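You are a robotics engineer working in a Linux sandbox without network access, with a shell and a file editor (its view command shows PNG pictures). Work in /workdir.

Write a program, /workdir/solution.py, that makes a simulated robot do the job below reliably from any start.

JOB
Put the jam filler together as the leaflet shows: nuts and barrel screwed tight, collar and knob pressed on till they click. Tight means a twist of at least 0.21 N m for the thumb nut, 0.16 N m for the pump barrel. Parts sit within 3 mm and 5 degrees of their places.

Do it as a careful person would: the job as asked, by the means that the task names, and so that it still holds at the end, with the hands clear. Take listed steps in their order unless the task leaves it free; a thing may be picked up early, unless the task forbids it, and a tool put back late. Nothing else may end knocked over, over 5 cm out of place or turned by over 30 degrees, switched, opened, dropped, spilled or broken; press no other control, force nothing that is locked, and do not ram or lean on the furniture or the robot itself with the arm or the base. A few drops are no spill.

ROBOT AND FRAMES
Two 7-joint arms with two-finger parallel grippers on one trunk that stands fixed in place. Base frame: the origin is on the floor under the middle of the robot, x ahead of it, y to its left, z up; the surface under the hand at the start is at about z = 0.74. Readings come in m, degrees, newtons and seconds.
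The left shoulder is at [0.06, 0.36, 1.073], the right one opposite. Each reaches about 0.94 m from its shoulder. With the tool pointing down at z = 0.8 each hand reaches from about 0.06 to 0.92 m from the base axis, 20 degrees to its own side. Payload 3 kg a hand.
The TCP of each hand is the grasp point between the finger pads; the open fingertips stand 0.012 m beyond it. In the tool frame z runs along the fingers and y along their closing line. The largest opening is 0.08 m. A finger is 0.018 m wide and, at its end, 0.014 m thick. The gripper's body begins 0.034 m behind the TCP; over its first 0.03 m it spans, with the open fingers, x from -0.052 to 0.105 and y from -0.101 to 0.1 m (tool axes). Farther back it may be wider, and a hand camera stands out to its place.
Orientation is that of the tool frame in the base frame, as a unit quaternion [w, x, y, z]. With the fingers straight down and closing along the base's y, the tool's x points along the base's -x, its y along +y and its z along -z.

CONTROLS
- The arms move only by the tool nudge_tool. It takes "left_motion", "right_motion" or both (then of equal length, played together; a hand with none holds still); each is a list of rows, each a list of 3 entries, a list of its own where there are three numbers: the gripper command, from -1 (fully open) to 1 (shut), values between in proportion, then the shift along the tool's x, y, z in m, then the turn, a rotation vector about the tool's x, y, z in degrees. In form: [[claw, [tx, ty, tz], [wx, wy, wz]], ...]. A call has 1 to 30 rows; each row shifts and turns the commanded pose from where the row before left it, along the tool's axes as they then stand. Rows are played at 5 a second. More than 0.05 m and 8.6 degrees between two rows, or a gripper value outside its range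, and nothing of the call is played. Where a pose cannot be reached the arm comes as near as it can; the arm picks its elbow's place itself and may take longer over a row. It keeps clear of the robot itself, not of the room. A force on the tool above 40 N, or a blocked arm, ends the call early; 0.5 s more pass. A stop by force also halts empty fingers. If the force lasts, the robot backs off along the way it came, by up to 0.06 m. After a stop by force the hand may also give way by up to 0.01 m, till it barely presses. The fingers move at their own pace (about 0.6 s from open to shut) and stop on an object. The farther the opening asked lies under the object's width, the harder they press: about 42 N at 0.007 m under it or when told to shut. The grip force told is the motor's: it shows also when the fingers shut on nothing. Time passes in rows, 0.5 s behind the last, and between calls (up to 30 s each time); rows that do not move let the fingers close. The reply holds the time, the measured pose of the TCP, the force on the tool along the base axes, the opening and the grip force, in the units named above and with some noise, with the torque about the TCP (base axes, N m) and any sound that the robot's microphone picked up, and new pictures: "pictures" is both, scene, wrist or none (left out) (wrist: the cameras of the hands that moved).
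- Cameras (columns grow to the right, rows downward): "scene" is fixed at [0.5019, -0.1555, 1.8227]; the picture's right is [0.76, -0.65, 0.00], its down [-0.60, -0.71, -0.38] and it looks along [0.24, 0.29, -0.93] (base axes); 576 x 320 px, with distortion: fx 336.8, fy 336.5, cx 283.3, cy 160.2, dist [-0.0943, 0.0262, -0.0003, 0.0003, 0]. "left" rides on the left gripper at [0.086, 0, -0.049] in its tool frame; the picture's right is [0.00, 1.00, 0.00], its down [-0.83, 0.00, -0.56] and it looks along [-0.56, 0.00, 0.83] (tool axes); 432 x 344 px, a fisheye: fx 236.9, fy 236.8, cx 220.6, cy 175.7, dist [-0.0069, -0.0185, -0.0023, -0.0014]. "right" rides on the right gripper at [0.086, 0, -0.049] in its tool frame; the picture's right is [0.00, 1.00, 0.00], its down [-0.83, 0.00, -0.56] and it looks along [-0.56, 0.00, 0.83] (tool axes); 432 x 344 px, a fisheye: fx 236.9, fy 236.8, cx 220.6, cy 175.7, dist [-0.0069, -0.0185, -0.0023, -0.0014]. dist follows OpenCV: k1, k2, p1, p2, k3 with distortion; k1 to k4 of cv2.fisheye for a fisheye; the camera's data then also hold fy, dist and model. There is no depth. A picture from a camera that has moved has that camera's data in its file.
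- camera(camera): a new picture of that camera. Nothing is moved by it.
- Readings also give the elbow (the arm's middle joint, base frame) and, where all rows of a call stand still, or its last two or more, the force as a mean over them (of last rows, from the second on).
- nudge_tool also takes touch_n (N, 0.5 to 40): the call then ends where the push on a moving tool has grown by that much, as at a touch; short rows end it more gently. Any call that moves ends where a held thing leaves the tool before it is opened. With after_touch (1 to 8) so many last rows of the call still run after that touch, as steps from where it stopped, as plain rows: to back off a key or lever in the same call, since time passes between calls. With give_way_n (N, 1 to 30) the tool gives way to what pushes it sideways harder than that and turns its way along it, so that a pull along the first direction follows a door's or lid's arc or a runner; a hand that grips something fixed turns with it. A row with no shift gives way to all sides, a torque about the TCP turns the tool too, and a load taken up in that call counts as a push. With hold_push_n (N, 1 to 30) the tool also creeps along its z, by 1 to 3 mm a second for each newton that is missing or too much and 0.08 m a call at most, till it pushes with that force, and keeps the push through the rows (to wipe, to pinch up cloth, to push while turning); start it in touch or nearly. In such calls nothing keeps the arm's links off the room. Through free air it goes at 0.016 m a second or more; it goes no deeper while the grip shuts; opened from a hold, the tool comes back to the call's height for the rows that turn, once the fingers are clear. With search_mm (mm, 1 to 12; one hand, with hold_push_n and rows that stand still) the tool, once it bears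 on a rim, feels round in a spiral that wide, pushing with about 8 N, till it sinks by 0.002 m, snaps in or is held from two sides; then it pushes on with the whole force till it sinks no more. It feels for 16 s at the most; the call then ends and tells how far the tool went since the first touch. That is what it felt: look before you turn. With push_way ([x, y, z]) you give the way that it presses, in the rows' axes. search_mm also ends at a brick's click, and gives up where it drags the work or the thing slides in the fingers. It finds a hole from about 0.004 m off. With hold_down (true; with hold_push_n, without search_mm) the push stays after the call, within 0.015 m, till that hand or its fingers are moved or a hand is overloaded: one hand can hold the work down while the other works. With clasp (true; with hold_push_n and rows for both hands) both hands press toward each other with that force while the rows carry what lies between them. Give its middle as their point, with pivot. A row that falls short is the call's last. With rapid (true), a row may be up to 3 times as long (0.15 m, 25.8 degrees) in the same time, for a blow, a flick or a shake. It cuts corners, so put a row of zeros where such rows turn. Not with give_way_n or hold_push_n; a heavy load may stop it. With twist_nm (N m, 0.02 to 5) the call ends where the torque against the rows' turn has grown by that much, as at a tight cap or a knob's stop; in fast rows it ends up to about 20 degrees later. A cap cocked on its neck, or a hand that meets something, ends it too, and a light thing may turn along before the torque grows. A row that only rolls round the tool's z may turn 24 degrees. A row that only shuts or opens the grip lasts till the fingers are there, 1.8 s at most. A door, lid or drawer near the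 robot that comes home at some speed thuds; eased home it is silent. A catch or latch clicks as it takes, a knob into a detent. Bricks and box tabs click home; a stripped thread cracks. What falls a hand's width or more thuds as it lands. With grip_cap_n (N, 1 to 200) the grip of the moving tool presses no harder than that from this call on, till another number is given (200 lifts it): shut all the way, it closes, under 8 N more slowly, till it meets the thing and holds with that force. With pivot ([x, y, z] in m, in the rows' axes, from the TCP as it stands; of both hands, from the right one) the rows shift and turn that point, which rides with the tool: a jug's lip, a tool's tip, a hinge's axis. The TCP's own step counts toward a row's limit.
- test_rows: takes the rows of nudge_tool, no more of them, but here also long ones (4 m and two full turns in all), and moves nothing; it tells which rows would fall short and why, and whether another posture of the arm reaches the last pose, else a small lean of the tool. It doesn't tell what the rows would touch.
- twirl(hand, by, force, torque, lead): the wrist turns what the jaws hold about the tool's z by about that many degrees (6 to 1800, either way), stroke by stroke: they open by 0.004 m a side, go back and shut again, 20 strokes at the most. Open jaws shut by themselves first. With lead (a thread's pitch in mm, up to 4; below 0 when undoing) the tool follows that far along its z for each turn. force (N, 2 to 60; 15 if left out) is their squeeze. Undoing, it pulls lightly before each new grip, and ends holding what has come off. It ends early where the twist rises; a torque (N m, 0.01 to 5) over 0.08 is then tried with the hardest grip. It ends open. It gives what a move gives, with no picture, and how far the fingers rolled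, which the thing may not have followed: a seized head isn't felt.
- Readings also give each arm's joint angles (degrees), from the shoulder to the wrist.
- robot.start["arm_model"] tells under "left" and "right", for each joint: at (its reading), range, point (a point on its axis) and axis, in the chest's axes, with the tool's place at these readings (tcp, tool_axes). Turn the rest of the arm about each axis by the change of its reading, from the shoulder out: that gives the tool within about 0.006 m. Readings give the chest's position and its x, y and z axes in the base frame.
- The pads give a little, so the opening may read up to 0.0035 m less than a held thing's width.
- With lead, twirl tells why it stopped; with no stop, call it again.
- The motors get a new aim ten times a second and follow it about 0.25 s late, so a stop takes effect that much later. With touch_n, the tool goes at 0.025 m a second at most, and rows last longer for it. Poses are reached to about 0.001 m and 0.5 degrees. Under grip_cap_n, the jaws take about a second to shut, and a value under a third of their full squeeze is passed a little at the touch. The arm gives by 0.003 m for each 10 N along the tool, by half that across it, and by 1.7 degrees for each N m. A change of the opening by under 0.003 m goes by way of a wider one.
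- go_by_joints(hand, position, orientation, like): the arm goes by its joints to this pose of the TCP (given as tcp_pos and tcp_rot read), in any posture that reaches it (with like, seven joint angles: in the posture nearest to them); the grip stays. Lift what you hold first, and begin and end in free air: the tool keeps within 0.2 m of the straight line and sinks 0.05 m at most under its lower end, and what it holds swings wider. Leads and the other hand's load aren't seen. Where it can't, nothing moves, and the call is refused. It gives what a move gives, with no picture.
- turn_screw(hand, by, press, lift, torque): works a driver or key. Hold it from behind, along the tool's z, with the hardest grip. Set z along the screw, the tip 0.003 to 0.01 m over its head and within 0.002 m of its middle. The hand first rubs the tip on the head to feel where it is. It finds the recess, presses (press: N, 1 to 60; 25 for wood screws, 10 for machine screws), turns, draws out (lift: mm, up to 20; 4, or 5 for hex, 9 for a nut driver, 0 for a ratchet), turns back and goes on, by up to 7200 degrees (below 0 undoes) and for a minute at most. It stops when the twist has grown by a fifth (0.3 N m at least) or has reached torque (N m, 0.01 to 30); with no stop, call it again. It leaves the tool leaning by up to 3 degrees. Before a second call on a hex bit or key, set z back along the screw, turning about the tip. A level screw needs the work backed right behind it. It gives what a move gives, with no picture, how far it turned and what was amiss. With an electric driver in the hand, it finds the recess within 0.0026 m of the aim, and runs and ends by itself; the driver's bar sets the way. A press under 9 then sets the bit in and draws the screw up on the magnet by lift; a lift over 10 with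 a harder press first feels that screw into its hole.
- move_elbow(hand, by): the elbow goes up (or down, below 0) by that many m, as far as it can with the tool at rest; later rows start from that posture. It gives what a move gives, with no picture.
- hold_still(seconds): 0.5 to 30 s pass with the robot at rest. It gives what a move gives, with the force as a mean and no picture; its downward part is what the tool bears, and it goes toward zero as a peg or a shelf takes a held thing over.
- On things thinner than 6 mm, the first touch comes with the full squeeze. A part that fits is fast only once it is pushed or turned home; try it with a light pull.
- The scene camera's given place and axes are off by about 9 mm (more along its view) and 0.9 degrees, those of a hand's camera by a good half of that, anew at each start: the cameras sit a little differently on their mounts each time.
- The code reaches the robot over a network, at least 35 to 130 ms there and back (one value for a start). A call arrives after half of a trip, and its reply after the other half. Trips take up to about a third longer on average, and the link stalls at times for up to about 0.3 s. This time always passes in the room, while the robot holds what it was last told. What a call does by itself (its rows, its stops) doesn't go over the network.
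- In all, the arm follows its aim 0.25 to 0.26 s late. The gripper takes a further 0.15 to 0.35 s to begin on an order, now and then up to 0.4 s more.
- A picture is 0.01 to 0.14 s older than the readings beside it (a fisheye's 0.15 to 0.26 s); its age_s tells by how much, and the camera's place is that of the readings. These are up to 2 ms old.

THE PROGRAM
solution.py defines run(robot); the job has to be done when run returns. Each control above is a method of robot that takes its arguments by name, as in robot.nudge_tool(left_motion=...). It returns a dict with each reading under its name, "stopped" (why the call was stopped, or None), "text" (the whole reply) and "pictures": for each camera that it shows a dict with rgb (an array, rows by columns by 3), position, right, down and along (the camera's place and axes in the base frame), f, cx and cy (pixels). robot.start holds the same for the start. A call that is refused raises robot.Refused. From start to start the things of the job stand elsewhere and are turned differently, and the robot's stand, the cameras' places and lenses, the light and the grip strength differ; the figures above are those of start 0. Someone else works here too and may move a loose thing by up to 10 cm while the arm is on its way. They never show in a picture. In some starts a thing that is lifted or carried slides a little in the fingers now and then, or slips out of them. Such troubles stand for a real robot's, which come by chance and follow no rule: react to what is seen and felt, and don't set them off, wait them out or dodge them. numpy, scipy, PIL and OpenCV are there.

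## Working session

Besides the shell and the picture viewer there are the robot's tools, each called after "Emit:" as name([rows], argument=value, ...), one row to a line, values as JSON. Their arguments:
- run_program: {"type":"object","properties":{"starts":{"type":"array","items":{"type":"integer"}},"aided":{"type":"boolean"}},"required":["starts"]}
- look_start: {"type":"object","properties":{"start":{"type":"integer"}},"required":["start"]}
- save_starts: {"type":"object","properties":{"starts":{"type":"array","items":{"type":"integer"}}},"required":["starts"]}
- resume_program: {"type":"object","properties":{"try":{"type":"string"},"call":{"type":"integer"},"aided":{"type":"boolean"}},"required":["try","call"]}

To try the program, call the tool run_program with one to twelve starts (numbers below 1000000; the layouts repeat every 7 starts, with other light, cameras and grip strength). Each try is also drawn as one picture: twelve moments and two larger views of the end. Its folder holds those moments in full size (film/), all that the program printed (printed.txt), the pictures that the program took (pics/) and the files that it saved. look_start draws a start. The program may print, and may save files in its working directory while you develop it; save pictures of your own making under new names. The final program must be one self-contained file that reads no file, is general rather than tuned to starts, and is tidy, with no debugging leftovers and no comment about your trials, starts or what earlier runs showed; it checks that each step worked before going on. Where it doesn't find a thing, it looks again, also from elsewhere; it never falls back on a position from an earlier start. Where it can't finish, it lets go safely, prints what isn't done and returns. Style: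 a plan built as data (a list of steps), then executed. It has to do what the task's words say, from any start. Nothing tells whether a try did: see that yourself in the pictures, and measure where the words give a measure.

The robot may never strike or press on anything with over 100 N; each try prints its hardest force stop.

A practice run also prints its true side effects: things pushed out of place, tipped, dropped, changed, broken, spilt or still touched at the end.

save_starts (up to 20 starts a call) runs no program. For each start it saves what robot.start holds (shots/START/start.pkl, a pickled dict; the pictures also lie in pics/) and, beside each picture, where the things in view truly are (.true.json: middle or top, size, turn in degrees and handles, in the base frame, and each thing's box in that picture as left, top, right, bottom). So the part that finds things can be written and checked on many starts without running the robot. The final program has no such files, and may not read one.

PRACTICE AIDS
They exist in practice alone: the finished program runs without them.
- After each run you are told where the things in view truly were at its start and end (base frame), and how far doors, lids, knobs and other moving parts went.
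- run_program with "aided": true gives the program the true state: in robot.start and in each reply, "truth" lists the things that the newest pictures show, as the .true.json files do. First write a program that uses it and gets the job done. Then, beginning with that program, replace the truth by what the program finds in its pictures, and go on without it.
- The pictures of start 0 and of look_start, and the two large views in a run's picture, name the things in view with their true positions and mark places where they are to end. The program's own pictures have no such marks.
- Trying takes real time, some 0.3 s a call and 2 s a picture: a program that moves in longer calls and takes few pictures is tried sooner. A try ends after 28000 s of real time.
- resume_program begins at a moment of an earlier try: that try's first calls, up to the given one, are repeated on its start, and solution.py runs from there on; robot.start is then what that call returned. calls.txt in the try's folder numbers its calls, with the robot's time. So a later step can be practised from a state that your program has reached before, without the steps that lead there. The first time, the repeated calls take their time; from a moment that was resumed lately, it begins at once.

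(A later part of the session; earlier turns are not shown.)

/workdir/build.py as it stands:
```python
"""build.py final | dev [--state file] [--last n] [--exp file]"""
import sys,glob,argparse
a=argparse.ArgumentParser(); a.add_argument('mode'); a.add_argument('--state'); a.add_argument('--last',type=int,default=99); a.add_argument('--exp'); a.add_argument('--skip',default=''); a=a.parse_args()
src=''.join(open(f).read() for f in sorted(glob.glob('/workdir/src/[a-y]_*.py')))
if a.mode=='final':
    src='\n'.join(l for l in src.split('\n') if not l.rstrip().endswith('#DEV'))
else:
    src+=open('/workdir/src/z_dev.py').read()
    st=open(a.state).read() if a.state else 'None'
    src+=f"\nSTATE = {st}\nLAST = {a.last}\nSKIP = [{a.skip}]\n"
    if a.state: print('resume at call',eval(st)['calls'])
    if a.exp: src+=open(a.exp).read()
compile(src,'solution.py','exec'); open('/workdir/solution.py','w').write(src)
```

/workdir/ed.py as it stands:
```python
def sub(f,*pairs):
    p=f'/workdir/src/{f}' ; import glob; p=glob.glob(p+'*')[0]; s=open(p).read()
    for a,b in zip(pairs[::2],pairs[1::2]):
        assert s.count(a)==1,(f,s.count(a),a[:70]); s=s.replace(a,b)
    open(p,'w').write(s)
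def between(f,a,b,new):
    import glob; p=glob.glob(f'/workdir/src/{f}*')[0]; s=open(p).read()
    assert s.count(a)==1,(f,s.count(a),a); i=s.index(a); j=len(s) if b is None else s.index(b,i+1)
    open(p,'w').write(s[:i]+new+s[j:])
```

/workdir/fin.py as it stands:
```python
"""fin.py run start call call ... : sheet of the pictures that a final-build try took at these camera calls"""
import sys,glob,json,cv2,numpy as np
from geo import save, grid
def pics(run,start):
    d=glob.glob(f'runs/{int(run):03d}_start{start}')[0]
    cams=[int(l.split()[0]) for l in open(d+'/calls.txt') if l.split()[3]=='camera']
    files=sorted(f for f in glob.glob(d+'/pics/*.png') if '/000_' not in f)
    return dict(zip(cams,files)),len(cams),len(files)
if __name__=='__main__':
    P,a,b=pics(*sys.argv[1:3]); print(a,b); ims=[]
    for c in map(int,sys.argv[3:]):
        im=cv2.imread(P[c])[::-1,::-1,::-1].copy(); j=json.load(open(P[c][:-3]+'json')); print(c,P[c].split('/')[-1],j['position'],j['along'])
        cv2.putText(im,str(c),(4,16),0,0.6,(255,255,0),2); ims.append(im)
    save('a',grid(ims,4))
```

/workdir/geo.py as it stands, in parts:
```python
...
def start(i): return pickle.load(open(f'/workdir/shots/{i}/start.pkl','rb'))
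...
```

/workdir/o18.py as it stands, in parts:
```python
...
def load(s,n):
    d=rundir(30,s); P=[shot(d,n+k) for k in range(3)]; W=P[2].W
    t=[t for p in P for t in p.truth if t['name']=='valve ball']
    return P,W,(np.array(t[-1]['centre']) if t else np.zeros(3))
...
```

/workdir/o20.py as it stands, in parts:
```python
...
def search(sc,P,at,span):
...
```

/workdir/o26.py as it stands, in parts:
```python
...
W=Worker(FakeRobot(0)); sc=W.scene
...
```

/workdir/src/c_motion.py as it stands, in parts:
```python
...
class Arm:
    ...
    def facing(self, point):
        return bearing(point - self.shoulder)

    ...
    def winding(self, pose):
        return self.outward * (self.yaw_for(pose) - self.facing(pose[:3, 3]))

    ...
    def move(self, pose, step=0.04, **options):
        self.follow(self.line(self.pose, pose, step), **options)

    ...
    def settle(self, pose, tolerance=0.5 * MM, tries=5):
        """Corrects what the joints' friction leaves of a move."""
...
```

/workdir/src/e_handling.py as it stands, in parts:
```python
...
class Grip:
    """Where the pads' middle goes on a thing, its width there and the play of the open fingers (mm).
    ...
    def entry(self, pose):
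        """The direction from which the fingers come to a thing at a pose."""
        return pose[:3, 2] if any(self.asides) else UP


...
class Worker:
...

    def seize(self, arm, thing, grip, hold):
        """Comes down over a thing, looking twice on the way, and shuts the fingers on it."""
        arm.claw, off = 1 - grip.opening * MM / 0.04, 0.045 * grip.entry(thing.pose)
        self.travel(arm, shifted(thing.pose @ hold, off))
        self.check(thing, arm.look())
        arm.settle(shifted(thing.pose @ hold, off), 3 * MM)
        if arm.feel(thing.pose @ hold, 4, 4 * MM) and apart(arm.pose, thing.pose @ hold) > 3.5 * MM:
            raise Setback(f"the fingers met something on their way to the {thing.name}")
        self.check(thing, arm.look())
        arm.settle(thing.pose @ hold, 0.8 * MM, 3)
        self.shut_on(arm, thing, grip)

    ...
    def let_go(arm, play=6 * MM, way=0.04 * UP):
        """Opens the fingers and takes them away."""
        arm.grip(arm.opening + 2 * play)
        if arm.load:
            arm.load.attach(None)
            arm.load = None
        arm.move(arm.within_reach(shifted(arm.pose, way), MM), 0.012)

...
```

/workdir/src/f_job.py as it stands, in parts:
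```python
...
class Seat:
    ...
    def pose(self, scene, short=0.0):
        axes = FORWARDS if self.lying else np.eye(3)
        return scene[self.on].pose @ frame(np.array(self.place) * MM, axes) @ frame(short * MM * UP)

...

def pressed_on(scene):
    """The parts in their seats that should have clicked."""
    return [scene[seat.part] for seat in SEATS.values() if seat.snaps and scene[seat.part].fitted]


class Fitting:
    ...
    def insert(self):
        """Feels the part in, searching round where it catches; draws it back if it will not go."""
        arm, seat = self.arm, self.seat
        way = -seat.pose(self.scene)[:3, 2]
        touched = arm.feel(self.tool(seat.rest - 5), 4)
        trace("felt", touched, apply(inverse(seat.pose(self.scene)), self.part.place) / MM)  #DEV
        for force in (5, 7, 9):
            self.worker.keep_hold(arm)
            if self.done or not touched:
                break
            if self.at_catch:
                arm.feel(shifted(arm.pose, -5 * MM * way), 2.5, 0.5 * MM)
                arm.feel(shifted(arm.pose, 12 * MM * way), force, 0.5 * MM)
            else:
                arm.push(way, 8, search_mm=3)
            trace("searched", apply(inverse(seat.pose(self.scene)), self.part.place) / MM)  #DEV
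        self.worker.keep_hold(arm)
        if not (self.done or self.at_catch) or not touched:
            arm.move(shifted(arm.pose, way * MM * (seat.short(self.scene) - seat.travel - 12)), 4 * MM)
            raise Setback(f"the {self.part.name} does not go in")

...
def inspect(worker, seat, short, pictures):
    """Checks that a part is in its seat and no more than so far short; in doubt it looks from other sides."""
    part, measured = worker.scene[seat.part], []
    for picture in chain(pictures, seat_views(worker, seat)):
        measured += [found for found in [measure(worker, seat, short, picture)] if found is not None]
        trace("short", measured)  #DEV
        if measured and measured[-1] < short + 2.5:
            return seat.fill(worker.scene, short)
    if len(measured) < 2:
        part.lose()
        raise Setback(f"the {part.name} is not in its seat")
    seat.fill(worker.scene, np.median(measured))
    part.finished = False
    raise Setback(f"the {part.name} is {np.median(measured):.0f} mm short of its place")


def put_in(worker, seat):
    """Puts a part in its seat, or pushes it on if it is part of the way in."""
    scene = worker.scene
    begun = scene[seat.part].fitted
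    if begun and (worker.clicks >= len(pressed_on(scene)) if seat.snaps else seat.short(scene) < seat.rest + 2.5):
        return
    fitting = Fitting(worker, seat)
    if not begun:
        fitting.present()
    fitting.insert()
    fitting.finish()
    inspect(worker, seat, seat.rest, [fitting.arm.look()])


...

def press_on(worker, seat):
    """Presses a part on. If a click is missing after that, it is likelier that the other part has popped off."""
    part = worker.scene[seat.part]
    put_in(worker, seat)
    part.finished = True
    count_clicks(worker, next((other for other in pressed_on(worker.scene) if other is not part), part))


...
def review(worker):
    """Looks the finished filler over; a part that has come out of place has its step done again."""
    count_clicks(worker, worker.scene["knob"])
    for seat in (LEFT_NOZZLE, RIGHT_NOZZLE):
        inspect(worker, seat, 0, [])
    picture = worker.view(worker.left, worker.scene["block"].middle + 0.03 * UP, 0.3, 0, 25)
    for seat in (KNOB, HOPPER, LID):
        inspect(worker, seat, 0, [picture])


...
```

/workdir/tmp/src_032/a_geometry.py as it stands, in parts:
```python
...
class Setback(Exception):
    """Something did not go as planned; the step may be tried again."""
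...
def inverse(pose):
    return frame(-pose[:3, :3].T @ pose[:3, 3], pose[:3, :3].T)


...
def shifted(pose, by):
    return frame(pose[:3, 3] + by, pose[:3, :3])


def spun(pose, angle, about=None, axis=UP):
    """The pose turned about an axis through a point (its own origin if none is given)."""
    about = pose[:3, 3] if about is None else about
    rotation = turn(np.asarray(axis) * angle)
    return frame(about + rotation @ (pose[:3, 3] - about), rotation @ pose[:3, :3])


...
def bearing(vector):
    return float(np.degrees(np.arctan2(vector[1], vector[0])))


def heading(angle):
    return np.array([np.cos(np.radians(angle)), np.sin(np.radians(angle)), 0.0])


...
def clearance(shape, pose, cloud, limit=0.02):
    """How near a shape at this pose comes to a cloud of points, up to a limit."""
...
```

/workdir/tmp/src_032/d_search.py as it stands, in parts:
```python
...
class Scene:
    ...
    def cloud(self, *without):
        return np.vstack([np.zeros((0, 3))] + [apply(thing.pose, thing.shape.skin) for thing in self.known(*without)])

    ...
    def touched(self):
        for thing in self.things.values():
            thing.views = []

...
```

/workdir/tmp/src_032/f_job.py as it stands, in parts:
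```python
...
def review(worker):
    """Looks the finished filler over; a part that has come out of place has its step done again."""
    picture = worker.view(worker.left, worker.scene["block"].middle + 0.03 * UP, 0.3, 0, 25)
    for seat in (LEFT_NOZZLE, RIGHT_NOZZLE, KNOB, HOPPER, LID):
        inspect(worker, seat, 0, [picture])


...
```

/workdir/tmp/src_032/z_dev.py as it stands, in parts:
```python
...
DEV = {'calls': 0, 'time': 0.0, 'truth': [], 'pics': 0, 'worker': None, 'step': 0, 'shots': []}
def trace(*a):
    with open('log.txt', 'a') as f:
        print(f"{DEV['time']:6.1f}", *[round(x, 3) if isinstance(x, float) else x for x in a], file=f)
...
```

```bash
cd /workdir && python3 - <<'E'
from ed import *
sub('e_','''    def seize(self, arm, thing, grip, hold):
        """Comes down over a thing, looking twice on the way, and shuts the fingers on it."""
        arm.claw, off = 1 - grip.opening * MM / 0.04, 0.045 * grip.entry(thing.pose)
''','''    def seize(self, arm, thing, grip, hold, entry=None):
        """Comes down over a thing, looking twice on the way, and shuts the fingers on it."""
        arm.claw, off = 1 - grip.opening * MM / 0.04, 0.045 * (grip.entry(thing.pose) if entry is None else entry)
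''')
sub('f_','''    for seat in (LEFT_NOZZLE, RIGHT_NOZZLE):
        inspect(worker, seat, 0, [])
''','','for seat in (KNOB, HOPPER, LID):','for seat in (LEFT_NOZZLE, RIGHT_NOZZLE, KNOB, HOPPER, LID):',
'if measured and measured[-1] < short + 2.5:','if measured and np.median(measured) < short + 2.5:',
'''                arm.feel(shifted(arm.pose, -5 * MM * way), 2.5, 0.5 * MM)
                arm.feel(shifted(arm.pose, 12 * MM * way), force, 0.5 * MM)
''','''                press_again(arm, force)
''',
'for force in (5, 7, 9):','for force in PRESSES:',
'''def pressed_on(scene):
    """The parts in their seats that should have clicked."""
    return [scene[seat.part] for seat in SEATS.values() if seat.snaps and scene[seat.part].fitted]
''','''PRESSES = (5, 7, 9)
UNDER_KNOB = Grip((0, 0, 8), 36.8, 7, ALL_ROUND, (-66, 66))


def pressed_on(scene):
    """The parts in their seats that should have clicked."""
    return [scene[seat.part] for seat in SEATS.values() if seat.snaps and scene[seat.part].fitted]


def press_again(arm, force):
    """Eases a part up with a light pull, for a snap that has popped takes only after that, and presses it down."""
    arm.feel(shifted(arm.pose, 5 * MM * UP), 2.5, 0.5 * MM)
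    arm.feel(shifted(arm.pose, -12 * MM * UP), force, 0.5 * MM)
''',
'''def press_on(worker, seat):''','''def press_under_knob(worker):
    """Reaches in under the knob to press on a collar that may have popped off."""
    scene, collar, grip = worker.scene, worker.scene["collar"], UNDER_KNOB
    clouds, widths = (scene.cloud(collar),), (grip.width, grip.opening)
    ease, arm, tool = max(((worker.ease(arm, tool, widths, clouds, 4 * MM, -tool[:3, 2]), arm, tool)
                           for arm, tool in product(worker.arms, collar.pose @ grip.holds)), key=first)
    if ease == NEVER:
        raise Setback("no hand gets at the collar")
    trace("under", arm.side, ease, arm.winding(tool), tool[:3, 2])  #DEV
    try:
        worker.seize(arm, collar, grip, inverse(collar.pose) @ tool, -tool[:3, 2])
        for force in PRESSES:
            if worker.clicks < len(pressed_on(scene)):
                press_again(arm, force)
    finally:
        worker.let_go(arm, way=-0.05 * arm.pose[:3, 2])
        scene.touched()


def press_on(worker, seat):''',
'''    put_in(worker, seat)
    part.finished = True
''','''    if seat is COLLAR and worker.scene["knob"].fitted:
        press_under_knob(worker)
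    else:
        put_in(worker, seat)
    part.finished = True
''')
E
cat >> o26.py <<'E'
collar,grip=sc['collar'],UNDER_KNOB
R=sorted(((W.ease(arm,t,(grip.width,grip.opening),(sc.cloud(collar),),4*MM,-t[:3,2]),arm.side,round(arm.winding(t)),round(bearing(t[:3,2])-arm.facing(t[:3,3])),t[2,0].round(2),round(clearance(HAND,t,sc.cloud(collar))*1e3,1)) for arm,t in product(W.arms,collar.pose@grip.holds)),reverse=True)
for r in R[:14]: print(r)
E
python3 o26.py | tail -14
cat > exp/pop.py <<'E'
import os
_prepare = prepare
def prepare(w, done):
    seed = int(re.search(r'start(\d+)', os.getcwd()).group(1))
    DEV['mode'] = seed % 3; DEV['fresh'] = True; DEV['limit'] = 1100; DEV['todo'] = {'collar', 'knob'}
    SKIP.extend([4, 5, 6, 7, 13, 14, 15, 16, 17])
    _prepare(w, done)
_feel = Arm.feel
def feel(self, pose, force, step=1.5 * MM):
    name = self.load.name if self.load else None
    if name not in DEV['todo'] or force != 4 or self.pose[2, 3] < 0.85: return _feel(self, pose, force, step)
    DEV['todo'].remove(name); mode = DEV['mode']
    if (mode, name) in ((0, 'collar'), (1, 'knob')):
        trace('INJECT weak'); return _feel(self, pose, 2, 0.6 * MM)
    r = _feel(self, pose, force, step)
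    if self.heard['snap'] and (mode, name) != (2, 'collar'):
        trace('INJECT side load'); pops, home = self.heard['pop'], self.pose
        for k in range(1, 16):
            if name == 'knob' and mode == 0: self.move(shifted(home, k * MM * heading(20)))
            else: self.move(spun(home, 1.0 * k, home[:3, 3], home[:3, 0]))
            if self.heard['pop'] > pops: break
        self.settle(home)
    return r
Arm.feel = feel
E
python3 build.py dev --exp exp/pop.py
```

```text
(np.float64(12.481417021556116), 'left', -76, 104, np.float64(0.91), 10.2)
(np.float64(12.333355074887528), 'left', 88, -92, np.float64(0.91), 10.3)
(np.float64(12.291135502740717), 'left', -91, 89, np.float64(0.91), 10.3)
(np.float64(12.093758328592669), 'right', -18, 18, np.float64(-0.91), 9.0)
(np.float64(12.031380344394433), 'left', -106, 74, np.float64(0.91), 10.2)
(np.float64(11.840641256006448), 'left', -121, 59, np.float64(0.91), 10.3)
(np.float64(11.819034379428702), 'right', -123, -57, np.float64(0.91), 10.3)
(np.float64(11.760257659846577), 'right', 27, -27, np.float64(-0.91), 8.8)
(np.float64(11.738841330412027), 'left', 29, 29, np.float64(-0.91), 8.8)
(np.float64(11.675639212984162), 'right', -33, 33, np.float64(-0.91), 8.8)
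(np.float64(11.580461057906561), 'left', -136, 44, np.float64(0.91), 10.2)
(np.float64(11.558933938324062), 'right', -138, -42, np.float64(0.91), 10.2)
(np.float64(11.42998835551292), 'left', 14, 14, np.float64(-0.91), 8.2)
(np.float64(11.389358943416301), 'left', -151, 29, np.float64(0.91), 10.3)
```

Emit:
run_program(starts=[105,106,107,108,109,110], aided=true)

```text
start 105: the program ran to its end; ended at 716 s after 412 calls; force stops 0; side effects: filler ball on the floor; picture: runs/036_start105/film.png
truly, at the start (base frame, m): filler base middle [0.794, 0.173, 0.784], turned -75.0 degrees; pump block middle [0.916, 0.46, 0.756], turned -106.0 degrees; jam nozzle middle [0.758, -0.077, 0.762], turned -89.0 degrees; jam nozzle middle [0.759, -0.147, 0.762], turned -89.0 degrees; valve cage middle [0.774, 0.525, 0.758], turned -105.0 degrees; valve ball middle [0.754, -0.237, 0.759], turned -89.0 degrees; jam hopper middle [0.849, -0.23, 0.796], turned -89.0 degrees; hopper lid middle [0.679, 0.439, 0.757], turned -79.0 degrees; piston middle [0.861, -0.07, 0.802], turned -89.0 degrees; thumb nut middle [0.647, 0.26, 0.747], turned -58.0 degrees; thumb nut middle [0.741, 0.343, 0.747], turned -86.0 degrees; pump barrel middle [0.862, -0.135, 0.783], turned -89.0 degrees; barrel collar middle [0.611, 0.09, 0.748], turned -74.0 degrees; pump knob middle [0.658, -0.091, 0.755], turned -86.0 degrees; draining board middle [0.808, -0.161, 0.752], turned -89.0 degrees
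truly, at the end (base frame, m): filler base middle [0.681, 0.17, 0.784], turned -66.0 degrees; pump block middle [0.695, 0.175, 0.796], turned -66.0 degrees; jam nozzle middle [0.758, -0.077, 0.762], turned -89.0 degrees; jam nozzle middle [0.759, -0.147, 0.762], turned -89.0 degrees; valve cage middle [0.774, 0.525, 0.758], turned -105.0 degrees; jam hopper middle [0.689, 0.213, 0.862], turned -97.0 degrees; hopper lid middle [0.632, 0.55, 0.757], turned -71.0 degrees; piston middle [0.718, 0.145, 0.85], turned -66.0 degrees; thumb nut middle [0.609, 0.34, 0.747], turned -40.0 degrees; thumb nut middle [0.741, 0.343, 0.747], turned -86.0 degrees; pump barrel middle [0.718, 0.146, 0.832], turned -76.0 degrees; barrel collar middle [0.718, 0.146, 0.869], turned -75.0 degrees; pump knob middle [0.718, 0.145, 0.91], turned -70.0 degrees
pump barrel screwed tight: the right hand did not arrive (stopped in row 10 (right hand): the held thing left the tool; the commanded pose is now the measured one)
knob pressed onto the rod: a click is missing, so the collar may be loose
the jam filler is put together
step 15 time 716.0 pics 82 real 922

start 106: the program ran to its end; ended at 824 s after 372 calls; force stops 0; side effects: none; picture: runs/036_start106/film.png
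truly, at the start (base frame, m): filler base middle [0.757, 0.166, 0.784], turned -62.0 degrees; pump block middle [0.87, 0.479, 0.756], turned -108.0 degrees; jam nozzle middle [0.747, -0.043, 0.762], turned -87.0 degrees; jam nozzle middle [0.75, -0.113, 0.762], turned -87.0 degrees; valve cage middle [0.775, 0.49, 0.758], turned -79.0 degrees; valve ball middle [0.747, -0.203, 0.759], turned -87.0 degrees; jam hopper middle [0.842, -0.194, 0.796], turned -87.0 degrees; hopper lid middle [0.672, 0.452, 0.757], turned -77.0 degrees; piston middle [0.85, -0.033, 0.802], turned -87.0 degrees; thumb nut middle [0.7, 0.338, 0.747], turned -94.0 degrees; thumb nut middle [0.877, 0.343, 0.747], turned -88.0 degrees; pump barrel middle [0.853, -0.098, 0.783], turned -87.0 degrees; barrel collar middle [0.586, 0.006, 0.748], turned -89.0 degrees; pump knob middle [0.64, -0.087, 0.755], turned -95.0 degrees; draining board middle [0.799, -0.126, 0.752], turned -87.0 degrees
truly, at the end (base frame, m): filler base middle [0.677, 0.172, 0.784], turned -72.0 degrees; pump block middle [0.692, 0.177, 0.796], turned -72.0 degrees; jam nozzle middle [0.747, -0.043, 0.762], turned -87.0 degrees; jam nozzle middle [0.75, -0.113, 0.762], turned -87.0 degrees; valve cage middle [0.778, 0.59, 0.758], turned -41.0 degrees; valve ball middle [0.747, -0.203, 0.759], turned -87.0 degrees; jam hopper middle [0.623, -0.3, 0.79], turned -88.0 degrees; hopper lid middle [0.672, 0.452, 0.757], turned -77.0 degrees; piston middle [0.712, 0.146, 0.85], turned -71.0 degrees; thumb nut middle [0.726, 0.102, 0.819], turned -132.0 degrees; thumb nut middle [0.877, 0.343, 0.747], turned -88.0 degrees; pump barrel middle [0.712, 0.145, 0.832], turned -83.0 degrees; barrel collar middle [0.712, 0.145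, 0.869], turned -58.0 degrees; pump knob middle [0.712, 0.146, 0.91], turned -72.0 degrees
draw the base within reach: the right nut is not where it was
the jam filler is put together
step 12 time 824.3 pics 75 real 1128

start 107: the program ran to its end; ended at 747 s after 412 calls; force stops 0; side effects: none; picture: runs/036_start107/film.png
truly, at the start (base frame, m): filler base middle [0.812, 0.155, 0.784], turned -109.0 degrees; pump block middle [0.844, 0.427, 0.756], turned -86.0 degrees; jam nozzle middle [0.778, -0.04, 0.762], turned -91.0 degrees; jam nozzle middle [0.776, -0.11, 0.762], turned -91.0 degrees; valve cage middle [0.765, 0.549, 0.758], turned -114.0 degrees; valve ball middle [0.767, -0.199, 0.759], turned -91.0 degrees; jam hopper middle [0.862, -0.196, 0.796], turned -91.0 degrees; hopper lid middle [0.662, 0.45, 0.757], turned -80.0 degrees; piston middle [0.881, -0.037, 0.802], turned -91.0 degrees; thumb nut middle [0.658, 0.296, 0.747], turned -105.0 degrees; thumb nut middle [0.761, 0.354, 0.747], turned -88.0 degrees; pump barrel middle [0.879, -0.102, 0.783], turned -91.0 degrees; barrel collar middle [0.604, 0.034, 0.748], turned -82.0 degrees; pump knob middle [0.671, -0.103, 0.755], turned -75.0 degrees
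truly, at the end (base frame, m): filler base middle [0.675, 0.166, 0.784], turned -66.0 degrees; pump block middle [0.689, 0.173, 0.796], turned -66.0 degrees; jam nozzle middle [0.777, -0.04, 0.762], turned -91.0 degrees; jam nozzle middle [0.776, -0.11, 0.762], turned -91.0 degrees; valve cage middle [0.765, 0.549, 0.758], turned -114.0 degrees; valve ball middle [0.767, -0.199, 0.759], turned -91.0 degrees; jam hopper middle [0.662, -0.323, 0.79], turned -58.0 degrees; hopper lid middle [0.662, 0.45, 0.757], turned -80.0 degrees; piston middle [0.712, 0.143, 0.85], turned -79.0 degrees; thumb nut middle [0.609, 0.339, 0.747], turned -104.0 degrees; thumb nut middle [0.761, 0.354, 0.747], turned -88.0 degrees; pump barrel middle [0.712, 0.144, 0.832], turned -71.0 degrees; barrel collar middle [0.712, 0.144, 0.869], turned -82.0 degrees; pump knob middle [0.712, 0.143, 0.91], turned -59.0 degrees
block onto the studs: the fingers met something on their way to the block
block onto the studs: the block is not where it was
knob pressed onto the rod: a click is missing, so the collar may be loose
collar pressed onto the barrel: a click is missing, so the knob may be loose
the jam filler is put together
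step 12 time 747.4 pics 78 real 963

start 108: the program ran to its end; ended at 808 s after 377 calls; force stops 0; side effects: none; picture: runs/036_start108/film.png
truly, at the start (base frame, m): filler base middle [0.787, 0.187, 0.784], turned -109.0 degrees; pump block middle [0.915, 0.453, 0.756], turned -98.0 degrees; jam nozzle middle [0.758, -0.008, 0.762], turned -91.0 degrees; jam nozzle middle [0.757, -0.078, 0.762], turned -91.0 degrees; valve cage middle [0.799, 0.534, 0.758], turned -86.0 degrees; valve ball middle [0.748, -0.168, 0.759], turned -91.0 degrees; jam hopper middle [0.843, -0.164, 0.796], turned -91.0 degrees; hopper lid middle [0.665, 0.46, 0.757], turned -116.0 degrees; piston middle [0.861, -0.005, 0.802], turned -91.0 degrees; thumb nut middle [0.823, 0.393, 0.747], turned -109.0 degrees; thumb nut middle [0.827, 0.455, 0.747], turned -76.0 degrees; pump barrel middle [0.86, -0.07, 0.783], turned -91.0 degrees; barrel collar middle [0.588, -0.003, 0.748], turned -99.0 degrees; pump knob middle [0.619, -0.108, 0.755], turned -101.0 degrees; draining board middle [0.804, -0.094, 0.752], turned -91.0 degrees
truly, at the end (base frame, m): filler base middle [0.687, 0.188, 0.784], turned -66.0 degrees; pump block middle [0.703, 0.195, 0.796], turned -66.0 degrees; jam nozzle middle [0.758, -0.008, 0.762], turned -91.0 degrees; jam nozzle middle [0.756, -0.078, 0.762], turned -91.0 degrees; valve cage middle [0.799, 0.534, 0.758], turned -86.0 degrees; valve ball middle [0.747, -0.168, 0.759], turned -91.0 degrees; jam hopper middle [0.803, -0.322, 0.79], turned -73.0 degrees; hopper lid middle [0.665, 0.46, 0.757], turned -116.0 degrees; piston middle [0.726, 0.166, 0.85], turned -83.0 degrees; thumb nut middle [0.677, 0.273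, 0.819], turned -167.0 degrees; thumb nut middle [0.721, 0.56, 0.747], turned -35.0 degrees; pump barrel middle [0.726, 0.165, 0.832], turned -83.0 degrees; barrel collar middle [0.726, 0.165, 0.869], turned -87.0 degrees; pump knob middle [0.726, 0.166, 0.91], turned -89.0 degrees
block onto the studs: the left nut is not where it was
knob pressed onto the rod: a click is missing, so the collar may be loose
the jam filler is put together
step 11 time 808.1 pics 74 real 1107

start 109: the program ran to its end; ended at 517 s after 285 calls; force stops 0; side effects: none; picture: runs/036_start109/film.png
truly, at the start (base frame, m): filler base middle [0.77, 0.162, 0.784], turned -68.0 degrees; pump block middle [0.844, 0.432, 0.756], turned -96.0 degrees; jam nozzle middle [0.78, -0.081, 0.762], turned -87.0 degrees; jam nozzle middle [0.783, -0.151, 0.762], turned -87.0 degrees; valve cage middle [0.766, 0.481, 0.758], turned -81.0 degrees; valve ball middle [0.78, -0.241, 0.759], turned -87.0 degrees; jam hopper middle [0.875, -0.232, 0.796], turned -87.0 degrees; hopper lid middle [0.672, 0.455, 0.757], turned -98.0 degrees; piston middle [0.882, -0.071, 0.802], turned -87.0 degrees; thumb nut middle [0.752, 0.335, 0.747], turned -84.0 degrees; thumb nut middle [0.642, 0.338, 0.747], turned -87.0 degrees; pump barrel middle [0.885, -0.136, 0.783], turned -87.0 degrees; barrel collar middle [0.658, -0.038, 0.748], turned -110.0 degrees; pump knob middle [0.648, -0.114, 0.755], turned -119.0 degrees; draining board middle [0.832, -0.164, 0.752], turned -87.0 degrees
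truly, at the end (base frame, m): filler base middle [0.675, 0.174, 0.784], turned -75.0 degrees; pump block middle [0.691, 0.179, 0.796], turned -75.0 degrees; jam nozzle middle [0.779, -0.081, 0.762], turned -88.0 degrees; jam nozzle middle [0.782, -0.151, 0.762], turned -88.0 degrees; valve cage middle [0.766, 0.481, 0.758], turned -81.0 degrees; valve ball middle [0.779, -0.241, 0.759], turned -88.0 degrees; jam hopper middle [0.644, -0.283, 0.79], turned -49.0 degrees; hopper lid middle [0.672, 0.455, 0.757], turned -98.0 degrees; piston middle [0.709, 0.147, 0.85], turned -61.0 degrees; thumb nut middle [0.752, 0.335, 0.747], turned -84.0 degrees; thumb nut middle [0.642, 0.338, 0.747], turned -87.0 degrees; pump barrel middle [0.709, 0.146, 0.832], turned -76.0 degrees; barrel collar middle [0.709, 0.146, 0.869], turned -91.0 degrees; pump knob middle [0.709, 0.147, 0.91], turned -93.0 degrees
the jam filler is put together
step 12 time 517.2 pics 56 real 692

start 110: the program ran to its end; ended at 722 s after 410 calls; force stops 0; side effects: none; picture: runs/036_start110/film.png
truly, at the start (base frame, m): filler base middle [0.832, 0.165, 0.784], turned -93.0 degrees; pump block middle [0.916, 0.458, 0.756], turned -89.0 degrees; jam nozzle middle [0.824, -0.04, 0.762], turned -112.0 degrees; jam nozzle middle [0.798, -0.104, 0.762], turned -112.0 degrees; valve cage middle [0.647, 0.508, 0.758], turned -123.0 degrees; valve ball middle [0.757, -0.185, 0.759], turned -112.0 degrees; jam hopper middle [0.847, -0.216, 0.796], turned -112.0 degrees; hopper lid middle [0.663, 0.402, 0.757], turned -98.0 degrees; piston middle [0.921, -0.074, 0.802], turned -112.0 degrees; thumb nut middle [0.691, 0.272, 0.747], turned -70.0 degrees; thumb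 nut middle [0.804, 0.485, 0.747], turned -97.0 degrees; pump barrel middle [0.897, -0.134, 0.783], turned -112.0 degrees; barrel collar middle [0.648, 0.027, 0.748], turned -77.0 degrees; pump knob middle [0.625, -0.101, 0.755], turned -114.0 degrees; draining board middle [0.836, -0.136, 0.752], turned -112.0 degrees
truly, at the end (base frame, m): filler base middle [0.684, 0.168, 0.784], turned -67.0 degrees; pump block middle [0.698, 0.175, 0.796], turned -67.0 degrees; jam nozzle middle [0.824, -0.04, 0.762], turned -112.0 degrees; jam nozzle middle [0.797, -0.104, 0.762], turned -112.0 degrees; valve cage middle [0.647, 0.508, 0.758], turned -123.0 degrees; valve ball middle [0.757, -0.185, 0.759], turned -112.0 degrees; jam hopper middle [0.695, -0.324, 0.79], turned -103.0 degrees; hopper lid middle [0.663, 0.402, 0.757], turned -98.0 degrees; piston middle [0.72, 0.145, 0.85], turned -97.0 degrees; thumb nut middle [0.752, 0.34, 0.747], turned -57.0 degrees; thumb nut middle [0.731, 0.51, 0.747], turned -60.0 degrees; pump barrel middle [0.72, 0.145, 0.832], turned -65.0 degrees; barrel collar middle [0.72, 0.145, 0.869], turned -94.0 degrees; pump knob middle [0.72, 0.145, 0.91], turned -102.0 degrees
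knob pressed onto the rod: the knob does not go in
knob pressed onto the rod: a click is missing, so the collar may be loose
the jam filler is put together
step 11 time 722.2 pics 78 real 945
```

```bash
cd /workdir && ls && wc -l src/* && cat lg && for s in 105 106 107; do G='INJECT|heard|under|SETBACK' ./lg 36 $s; done 2>&1 | cut -c1-200 | head -100
```

```text
build.py
ed.py
exp
fin.py
geo.py
h1.py
h2.py
h3.py
lg
lib0.py
lib1.py
m1.py
m2.py
m3.py
m4.py
meas.py
o1.py
o10.py
o11.py
o12.py
o13.py
o14.py
o15.py
o16.py
o17.py
o18.py
o19.py
o2.py
o20.py
o21.py
o22.py
o23.py
o24.py
o25.py
o26.py
o3.py
o4.py
o5.py
o6.py
o7.py
o8.py
o9.py
off.py
pics
runs
shots
sim.py
sim2.py
sim3.py
sim4.py
solution.py
src
start0
t1.py
t2.py
t3.py
t4.py
t5.py
tmp
   378 src/a_geometry.py
   313 src/b_vision.py
   173 src/c_motion.py
   281 src/d_search.py
   621 src/e_handling.py
   617 src/f_job.py
    98 src/z_dev.py
  2481 total
#!/bin/bash
# lg run start [from-regex] : brief log ; V=1 for all calls, G=regex to keep
f=$(ls -d /workdir/runs/$(printf %03d $((10#$1)))_start$2)/log.txt
if [ -n "$3" ]; then cmd="sed -n /$3/,\$p"; else cmd=cat; fi
if [ -n "$V" ]; then $cmd $f | grep -v ' found '; else $cmd $f | grep -v ' found \|MARK\|confirm.*q 0.[89]\|confirm.*q 1.0' | awk '!/ #[0-9]+ / || /stopped|sound|click|twirl|search|hold_push|thud|hold_still|twist/'; fi | sed "s/stopped in row \([0-9]*\) ([a-z]* hand): the force on the tool changed by as much as was asked.*/TOUCH\1/; s/ lean \[0\. 0\.\]//; s/'push_way[^]]*\], //; s/, 'push_way[^]]*\]//; s/hold_push_n/hp/; s/the [a-z]* tool went since the first touch/went/; s/stopped in row [0-9]* ([a-z]* hand): it sank and bears again, or is held from two sides/SANK/; s/; the commanded pose is now[^;.]*//; s/the twist at the wrist rose to the torque asked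 for/TWIST/; s/, array([^)]*))/)/; s/\(\.[0-9][0-9]\)[0-9][0-9][0-9][0-9]*/\1/g; s/'//g; s/  */ /g" | grep -E "${G:-.}" | cut -c1-${W:-220}
 308.4 SETBACK the right hand did not arrive (stopped in row 10 (right hand): the held thing left the tool
 555.5 INJECT weak
 565.0 #307 l 5 {hp: 8, search_mm: 3} [717.8 147.2 877.3] y-22.0 t0.3 F -0.1 -1.2 0.0 M -0.02 -0.03 -0.03 w 35.8 24.8 J -6 42 28 92 -24 53 10 went: [0.0004, -0.0004, -0.0007] heard: snap SANK
 596.4 #332 l 14 {touch_n: 4} [718. 147.2 920.4] y-21.6 t0.8 F 0.0 -0.7 -0.7 M -0.12 -0.06 0.01 w 36.4 24.8 J -6 38 30 91 -21 57 8 heard: snap TOUCH14
 596.4 INJECT side load
 625.2 SETBACK a click is missing, so the collar may be loose
 630.1 under left 12.449 -78.377 [ 0.1047 0.9075 -0.4067]
 645.2 #366 l 11 {touch_n: 2.5} [717.1 143.4 870.2] y-97.4 t65.8 F -0.5 1.0 -0.5 M 0.03 0.03 0.03 w 35.9 25.0 J 25 62 14 62 -66 101 -47 heard: snap TOUCH4
 88.5 SETBACK the right nut is not where it was
 752.2 #310 l 6 {touch_n: 4} [712.6 147.2 877.7] y-12.6 t0.2 F 2.3 -1.8 -1.8 M -0.02 -0.02 0.01 w 35.7 42.0 J 0 39 22 94 -18 50 16 heard: snap TOUCH4
 752.2 INJECT side load
 795.2 INJECT weak
 803.4 #355 l 5 {hp: 8, search_mm: 3} [711. 143.5 920.6] y-12.7 t0.7 F -0.4 1.2 0.2 M -0.19 0.04 -0.02 w 35.8 42.0 J 0 35 22 93 -15 54 14 went: [-0.0028, -0.0024, -0.0119] heard: snap SANK
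 193.4 SETBACK the fingers met something on their way to the block
 207.4 SETBACK the block is not where it was
 587.8 #302 l 5 {hp: 8, search_mm: 3} [711.9 144.6 877. ] y-21.0 t0.2 F -0.9 -0.4 0.8 M -0.05 0.0 0.0 w 36.3 35.9 J -6 41 30 94 -25 52 12 went: [0.0002, -0.0005, -0.0008] heard: snap SANK
 617.3 INJECT side load
 657.9 SETBACK a click is missing, so the collar may be loose
 663.1 under left 12.457 -77.797 [ 0.1017 0.9079 -0.4067]
 687.3 #374 l 11 {touch_n: 2.5} [711.1 141. 871.6] y-96.5 t65.9 F 1.1 -0.6 2.1 M -0.03 0.01 -0.01 w 35.3 35.5 J 25 62 14 63 -66 102 -45 heard: pop TOUCH7
 690.9 #375 l 25 {touch_n: 9} [711.2 140.7 870.7] y-96.7 t65.8 F -0.6 0.1 -0.2 M 0.02 0.07 -0.05 w 35.3 35.7 J 25 62 14 63 -66 102 -46 heard: snap TOUCH14
 693.7 SETBACK a click is missing, so the knob may be loose
```

```bash
cd /workdir && for s in 108 109 110; do echo == $s; G='INJECT|heard|under|SETBACK' W=170 ./lg 36 $s; done; echo; cat runs/036_start10[5-9]/printed.txt runs/036_start110/printed.txt | cut -c1-200 | head -40; cat exp/pop.py
```

```text
== 108
 117.1 SETBACK the left nut is not where it was
 697.0 INJECT weak
 706.3 #303 l 5 {hp: 8, search_mm: 3} [726. 165.2 877.3] y-21.7 t0.3 F 0.4 -0.2 2.8 M 0.0 -0.04 -0.02 w 36.5 23.1 J -7 42 29 92 -24 52 8 went: [0.0007, -0.0003, -0.0007] 
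 737.4 #329 l 14 {touch_n: 4} [724.4 164.6 919.8] y-21.7 t0.8 F 0.2 -1.2 0.4 M -0.05 -0.04 0.0 w 36.3 22.8 J -7 38 29 91 -22 57 7 heard: snap TOUCH13
 737.4 INJECT side load
 765.6 SETBACK a click is missing, so the collar may be loose
 770.1 under left 12.422 -80.158 [ 0.1071 0.9072 -0.4067]
 786.4 #362 l 25 {touch_n: 5} [725. 161.5 869.8] y-96.4 t66.0 F 3.8 -1.0 -0.3 M -0.02 -0.03 0.03 w 35.7 22.7 J 24 62 14 63 -67 100 -46 heard: snap TOUCH6
== 109
 446.5 #223 l 6 {touch_n: 4} [708. 146.6 876.6] y-15.7 t0.5 F -0.4 -0.7 -1.5 M -0.05 -0.01 0.03 w 35.6 27.7 J 7 37 13 96 -11 48 9 heard: snap TOUCH4
 446.5 INJECT side load
 489.9 INJECT weak
 496.2 #268 l 5 {hp: 8, search_mm: 3} [709. 146.8 920.5] y-15.6 t1.1 F -0.4 0.0 1.2 M -0.03 0.01 -0.02 w 36.2 27.5 J 6 34 14 94 -9 54 8 went: [-0.0003, 0.0018, -0.0115] h
== 110
 555.2 #309 l 5 {hp: 8, search_mm: 3} [722.1 145.7 876.7] y-21.8 t10.4 F -0.3 0.1 0.4 M 0.04 0.05 0.04 w 35.5 40.0 J -3 49 30 78 -24 70 9 went: [-0.0009, 0.0002, -0.007] 
 583.1 #330 l 14 {touch_n: 4} [720.9 145.9 920.1] y-22.0 t0.5 F 1.4 0.8 0.8 M 0.06 0.0 -0.02 w 36.0 40.0 J -8 40 32 90 -23 58 9 heard: snap TOUCH12
 583.1 INJECT side load
 635.2 SETBACK the knob does not go in
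 674.7 SETBACK a click is missing, so the collar may be loose
 679.3 under left 12.448 -78.383 [ 0.1051 0.9075 -0.4067]
 700.9 #395 l 25 {touch_n: 5} [720.4 142.4 867.9] y-97.0 t66.0 F 0.8 -0.7 1.4 M 0.0 -0.02 0.03 w 36.0 39.7 J 26 63 12 60 -65 101 -47 heard: snap TOUCH21

pump barrel screwed tight: the right hand did not arrive (stopped in row 10 (right hand): the held thing left the tool; the commanded pose is now the measured one)
knob pressed onto the rod: a click is missing, so the collar may be loose
the jam filler is put together
step 15 time 716.0 pics 82 real 922
draw the base within reach: the right nut is not where it was
the jam filler is put together
step 12 time 824.3 pics 75 real 1128
block onto the studs: the fingers met something on their way to the block
block onto the studs: the block is not where it was
knob pressed onto the rod: a click is missing, so the collar may be loose
collar pressed onto the barrel: a click is missing, so the knob may be loose
the jam filler is put together
step 12 time 747.4 pics 78 real 963
block onto the studs: the left nut is not where it was
knob pressed onto the rod: a click is missing, so the collar may be loose
the jam filler is put together
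step 11 time 808.1 pics 74 real 1107
the jam filler is put together
step 12 time 517.2 pics 56 real 692
knob pressed onto the rod: the knob does not go in
knob pressed onto the rod: a click is missing, so the collar may be loose
the jam filler is put together
step 11 time 722.2 pics 78 real 945
import os
_prepare = prepare
def prepare(w, done):
    seed = int(re.search(r'start(\d+)', os.getcwd()).group(1))
    DEV['mode'] = seed % 3; DEV['fresh'] = True; DEV['limit'] = 1100; DEV['todo'] = {'collar', 'knob'}
    SKIP.extend([4, 5, 6, 7, 13, 14, 15, 16, 17])
    _prepare(w, done)
_feel = Arm.feel
def feel(self, pose, force, step=1.5 * MM):
    name = self.load.name if self.load else None
    if name not in DEV['todo'] or force != 4 or self.pose[2, 3] < 0.85: return _feel(self, pose, force, step)
    DEV['todo'].remove(name); mode = DEV['mode']
    if (mode, name) in ((0, 'collar'), (1, 'knob')):
        trace('INJECT weak'); return _feel(self, pose, 2, 0.6 * MM)
    r = _feel(self, pose, force, step)
    if self.heard['snap'] and (mode, name) != (2, 'collar'):
        trace('INJECT side load'); pops, home = self.heard['pop'], self.pose
        for k in range(1, 16):
            if name == 'knob' and mode == 0: self.move(shifted(home, k * MM * heading(20)))
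            else: self.move(spun(home, 1.0 * k, home[:3, 3], home[:3, 0]))
            if self.heard['pop'] > pops: break
        self.settle(home)
    return r
Arm.feel = feel
```

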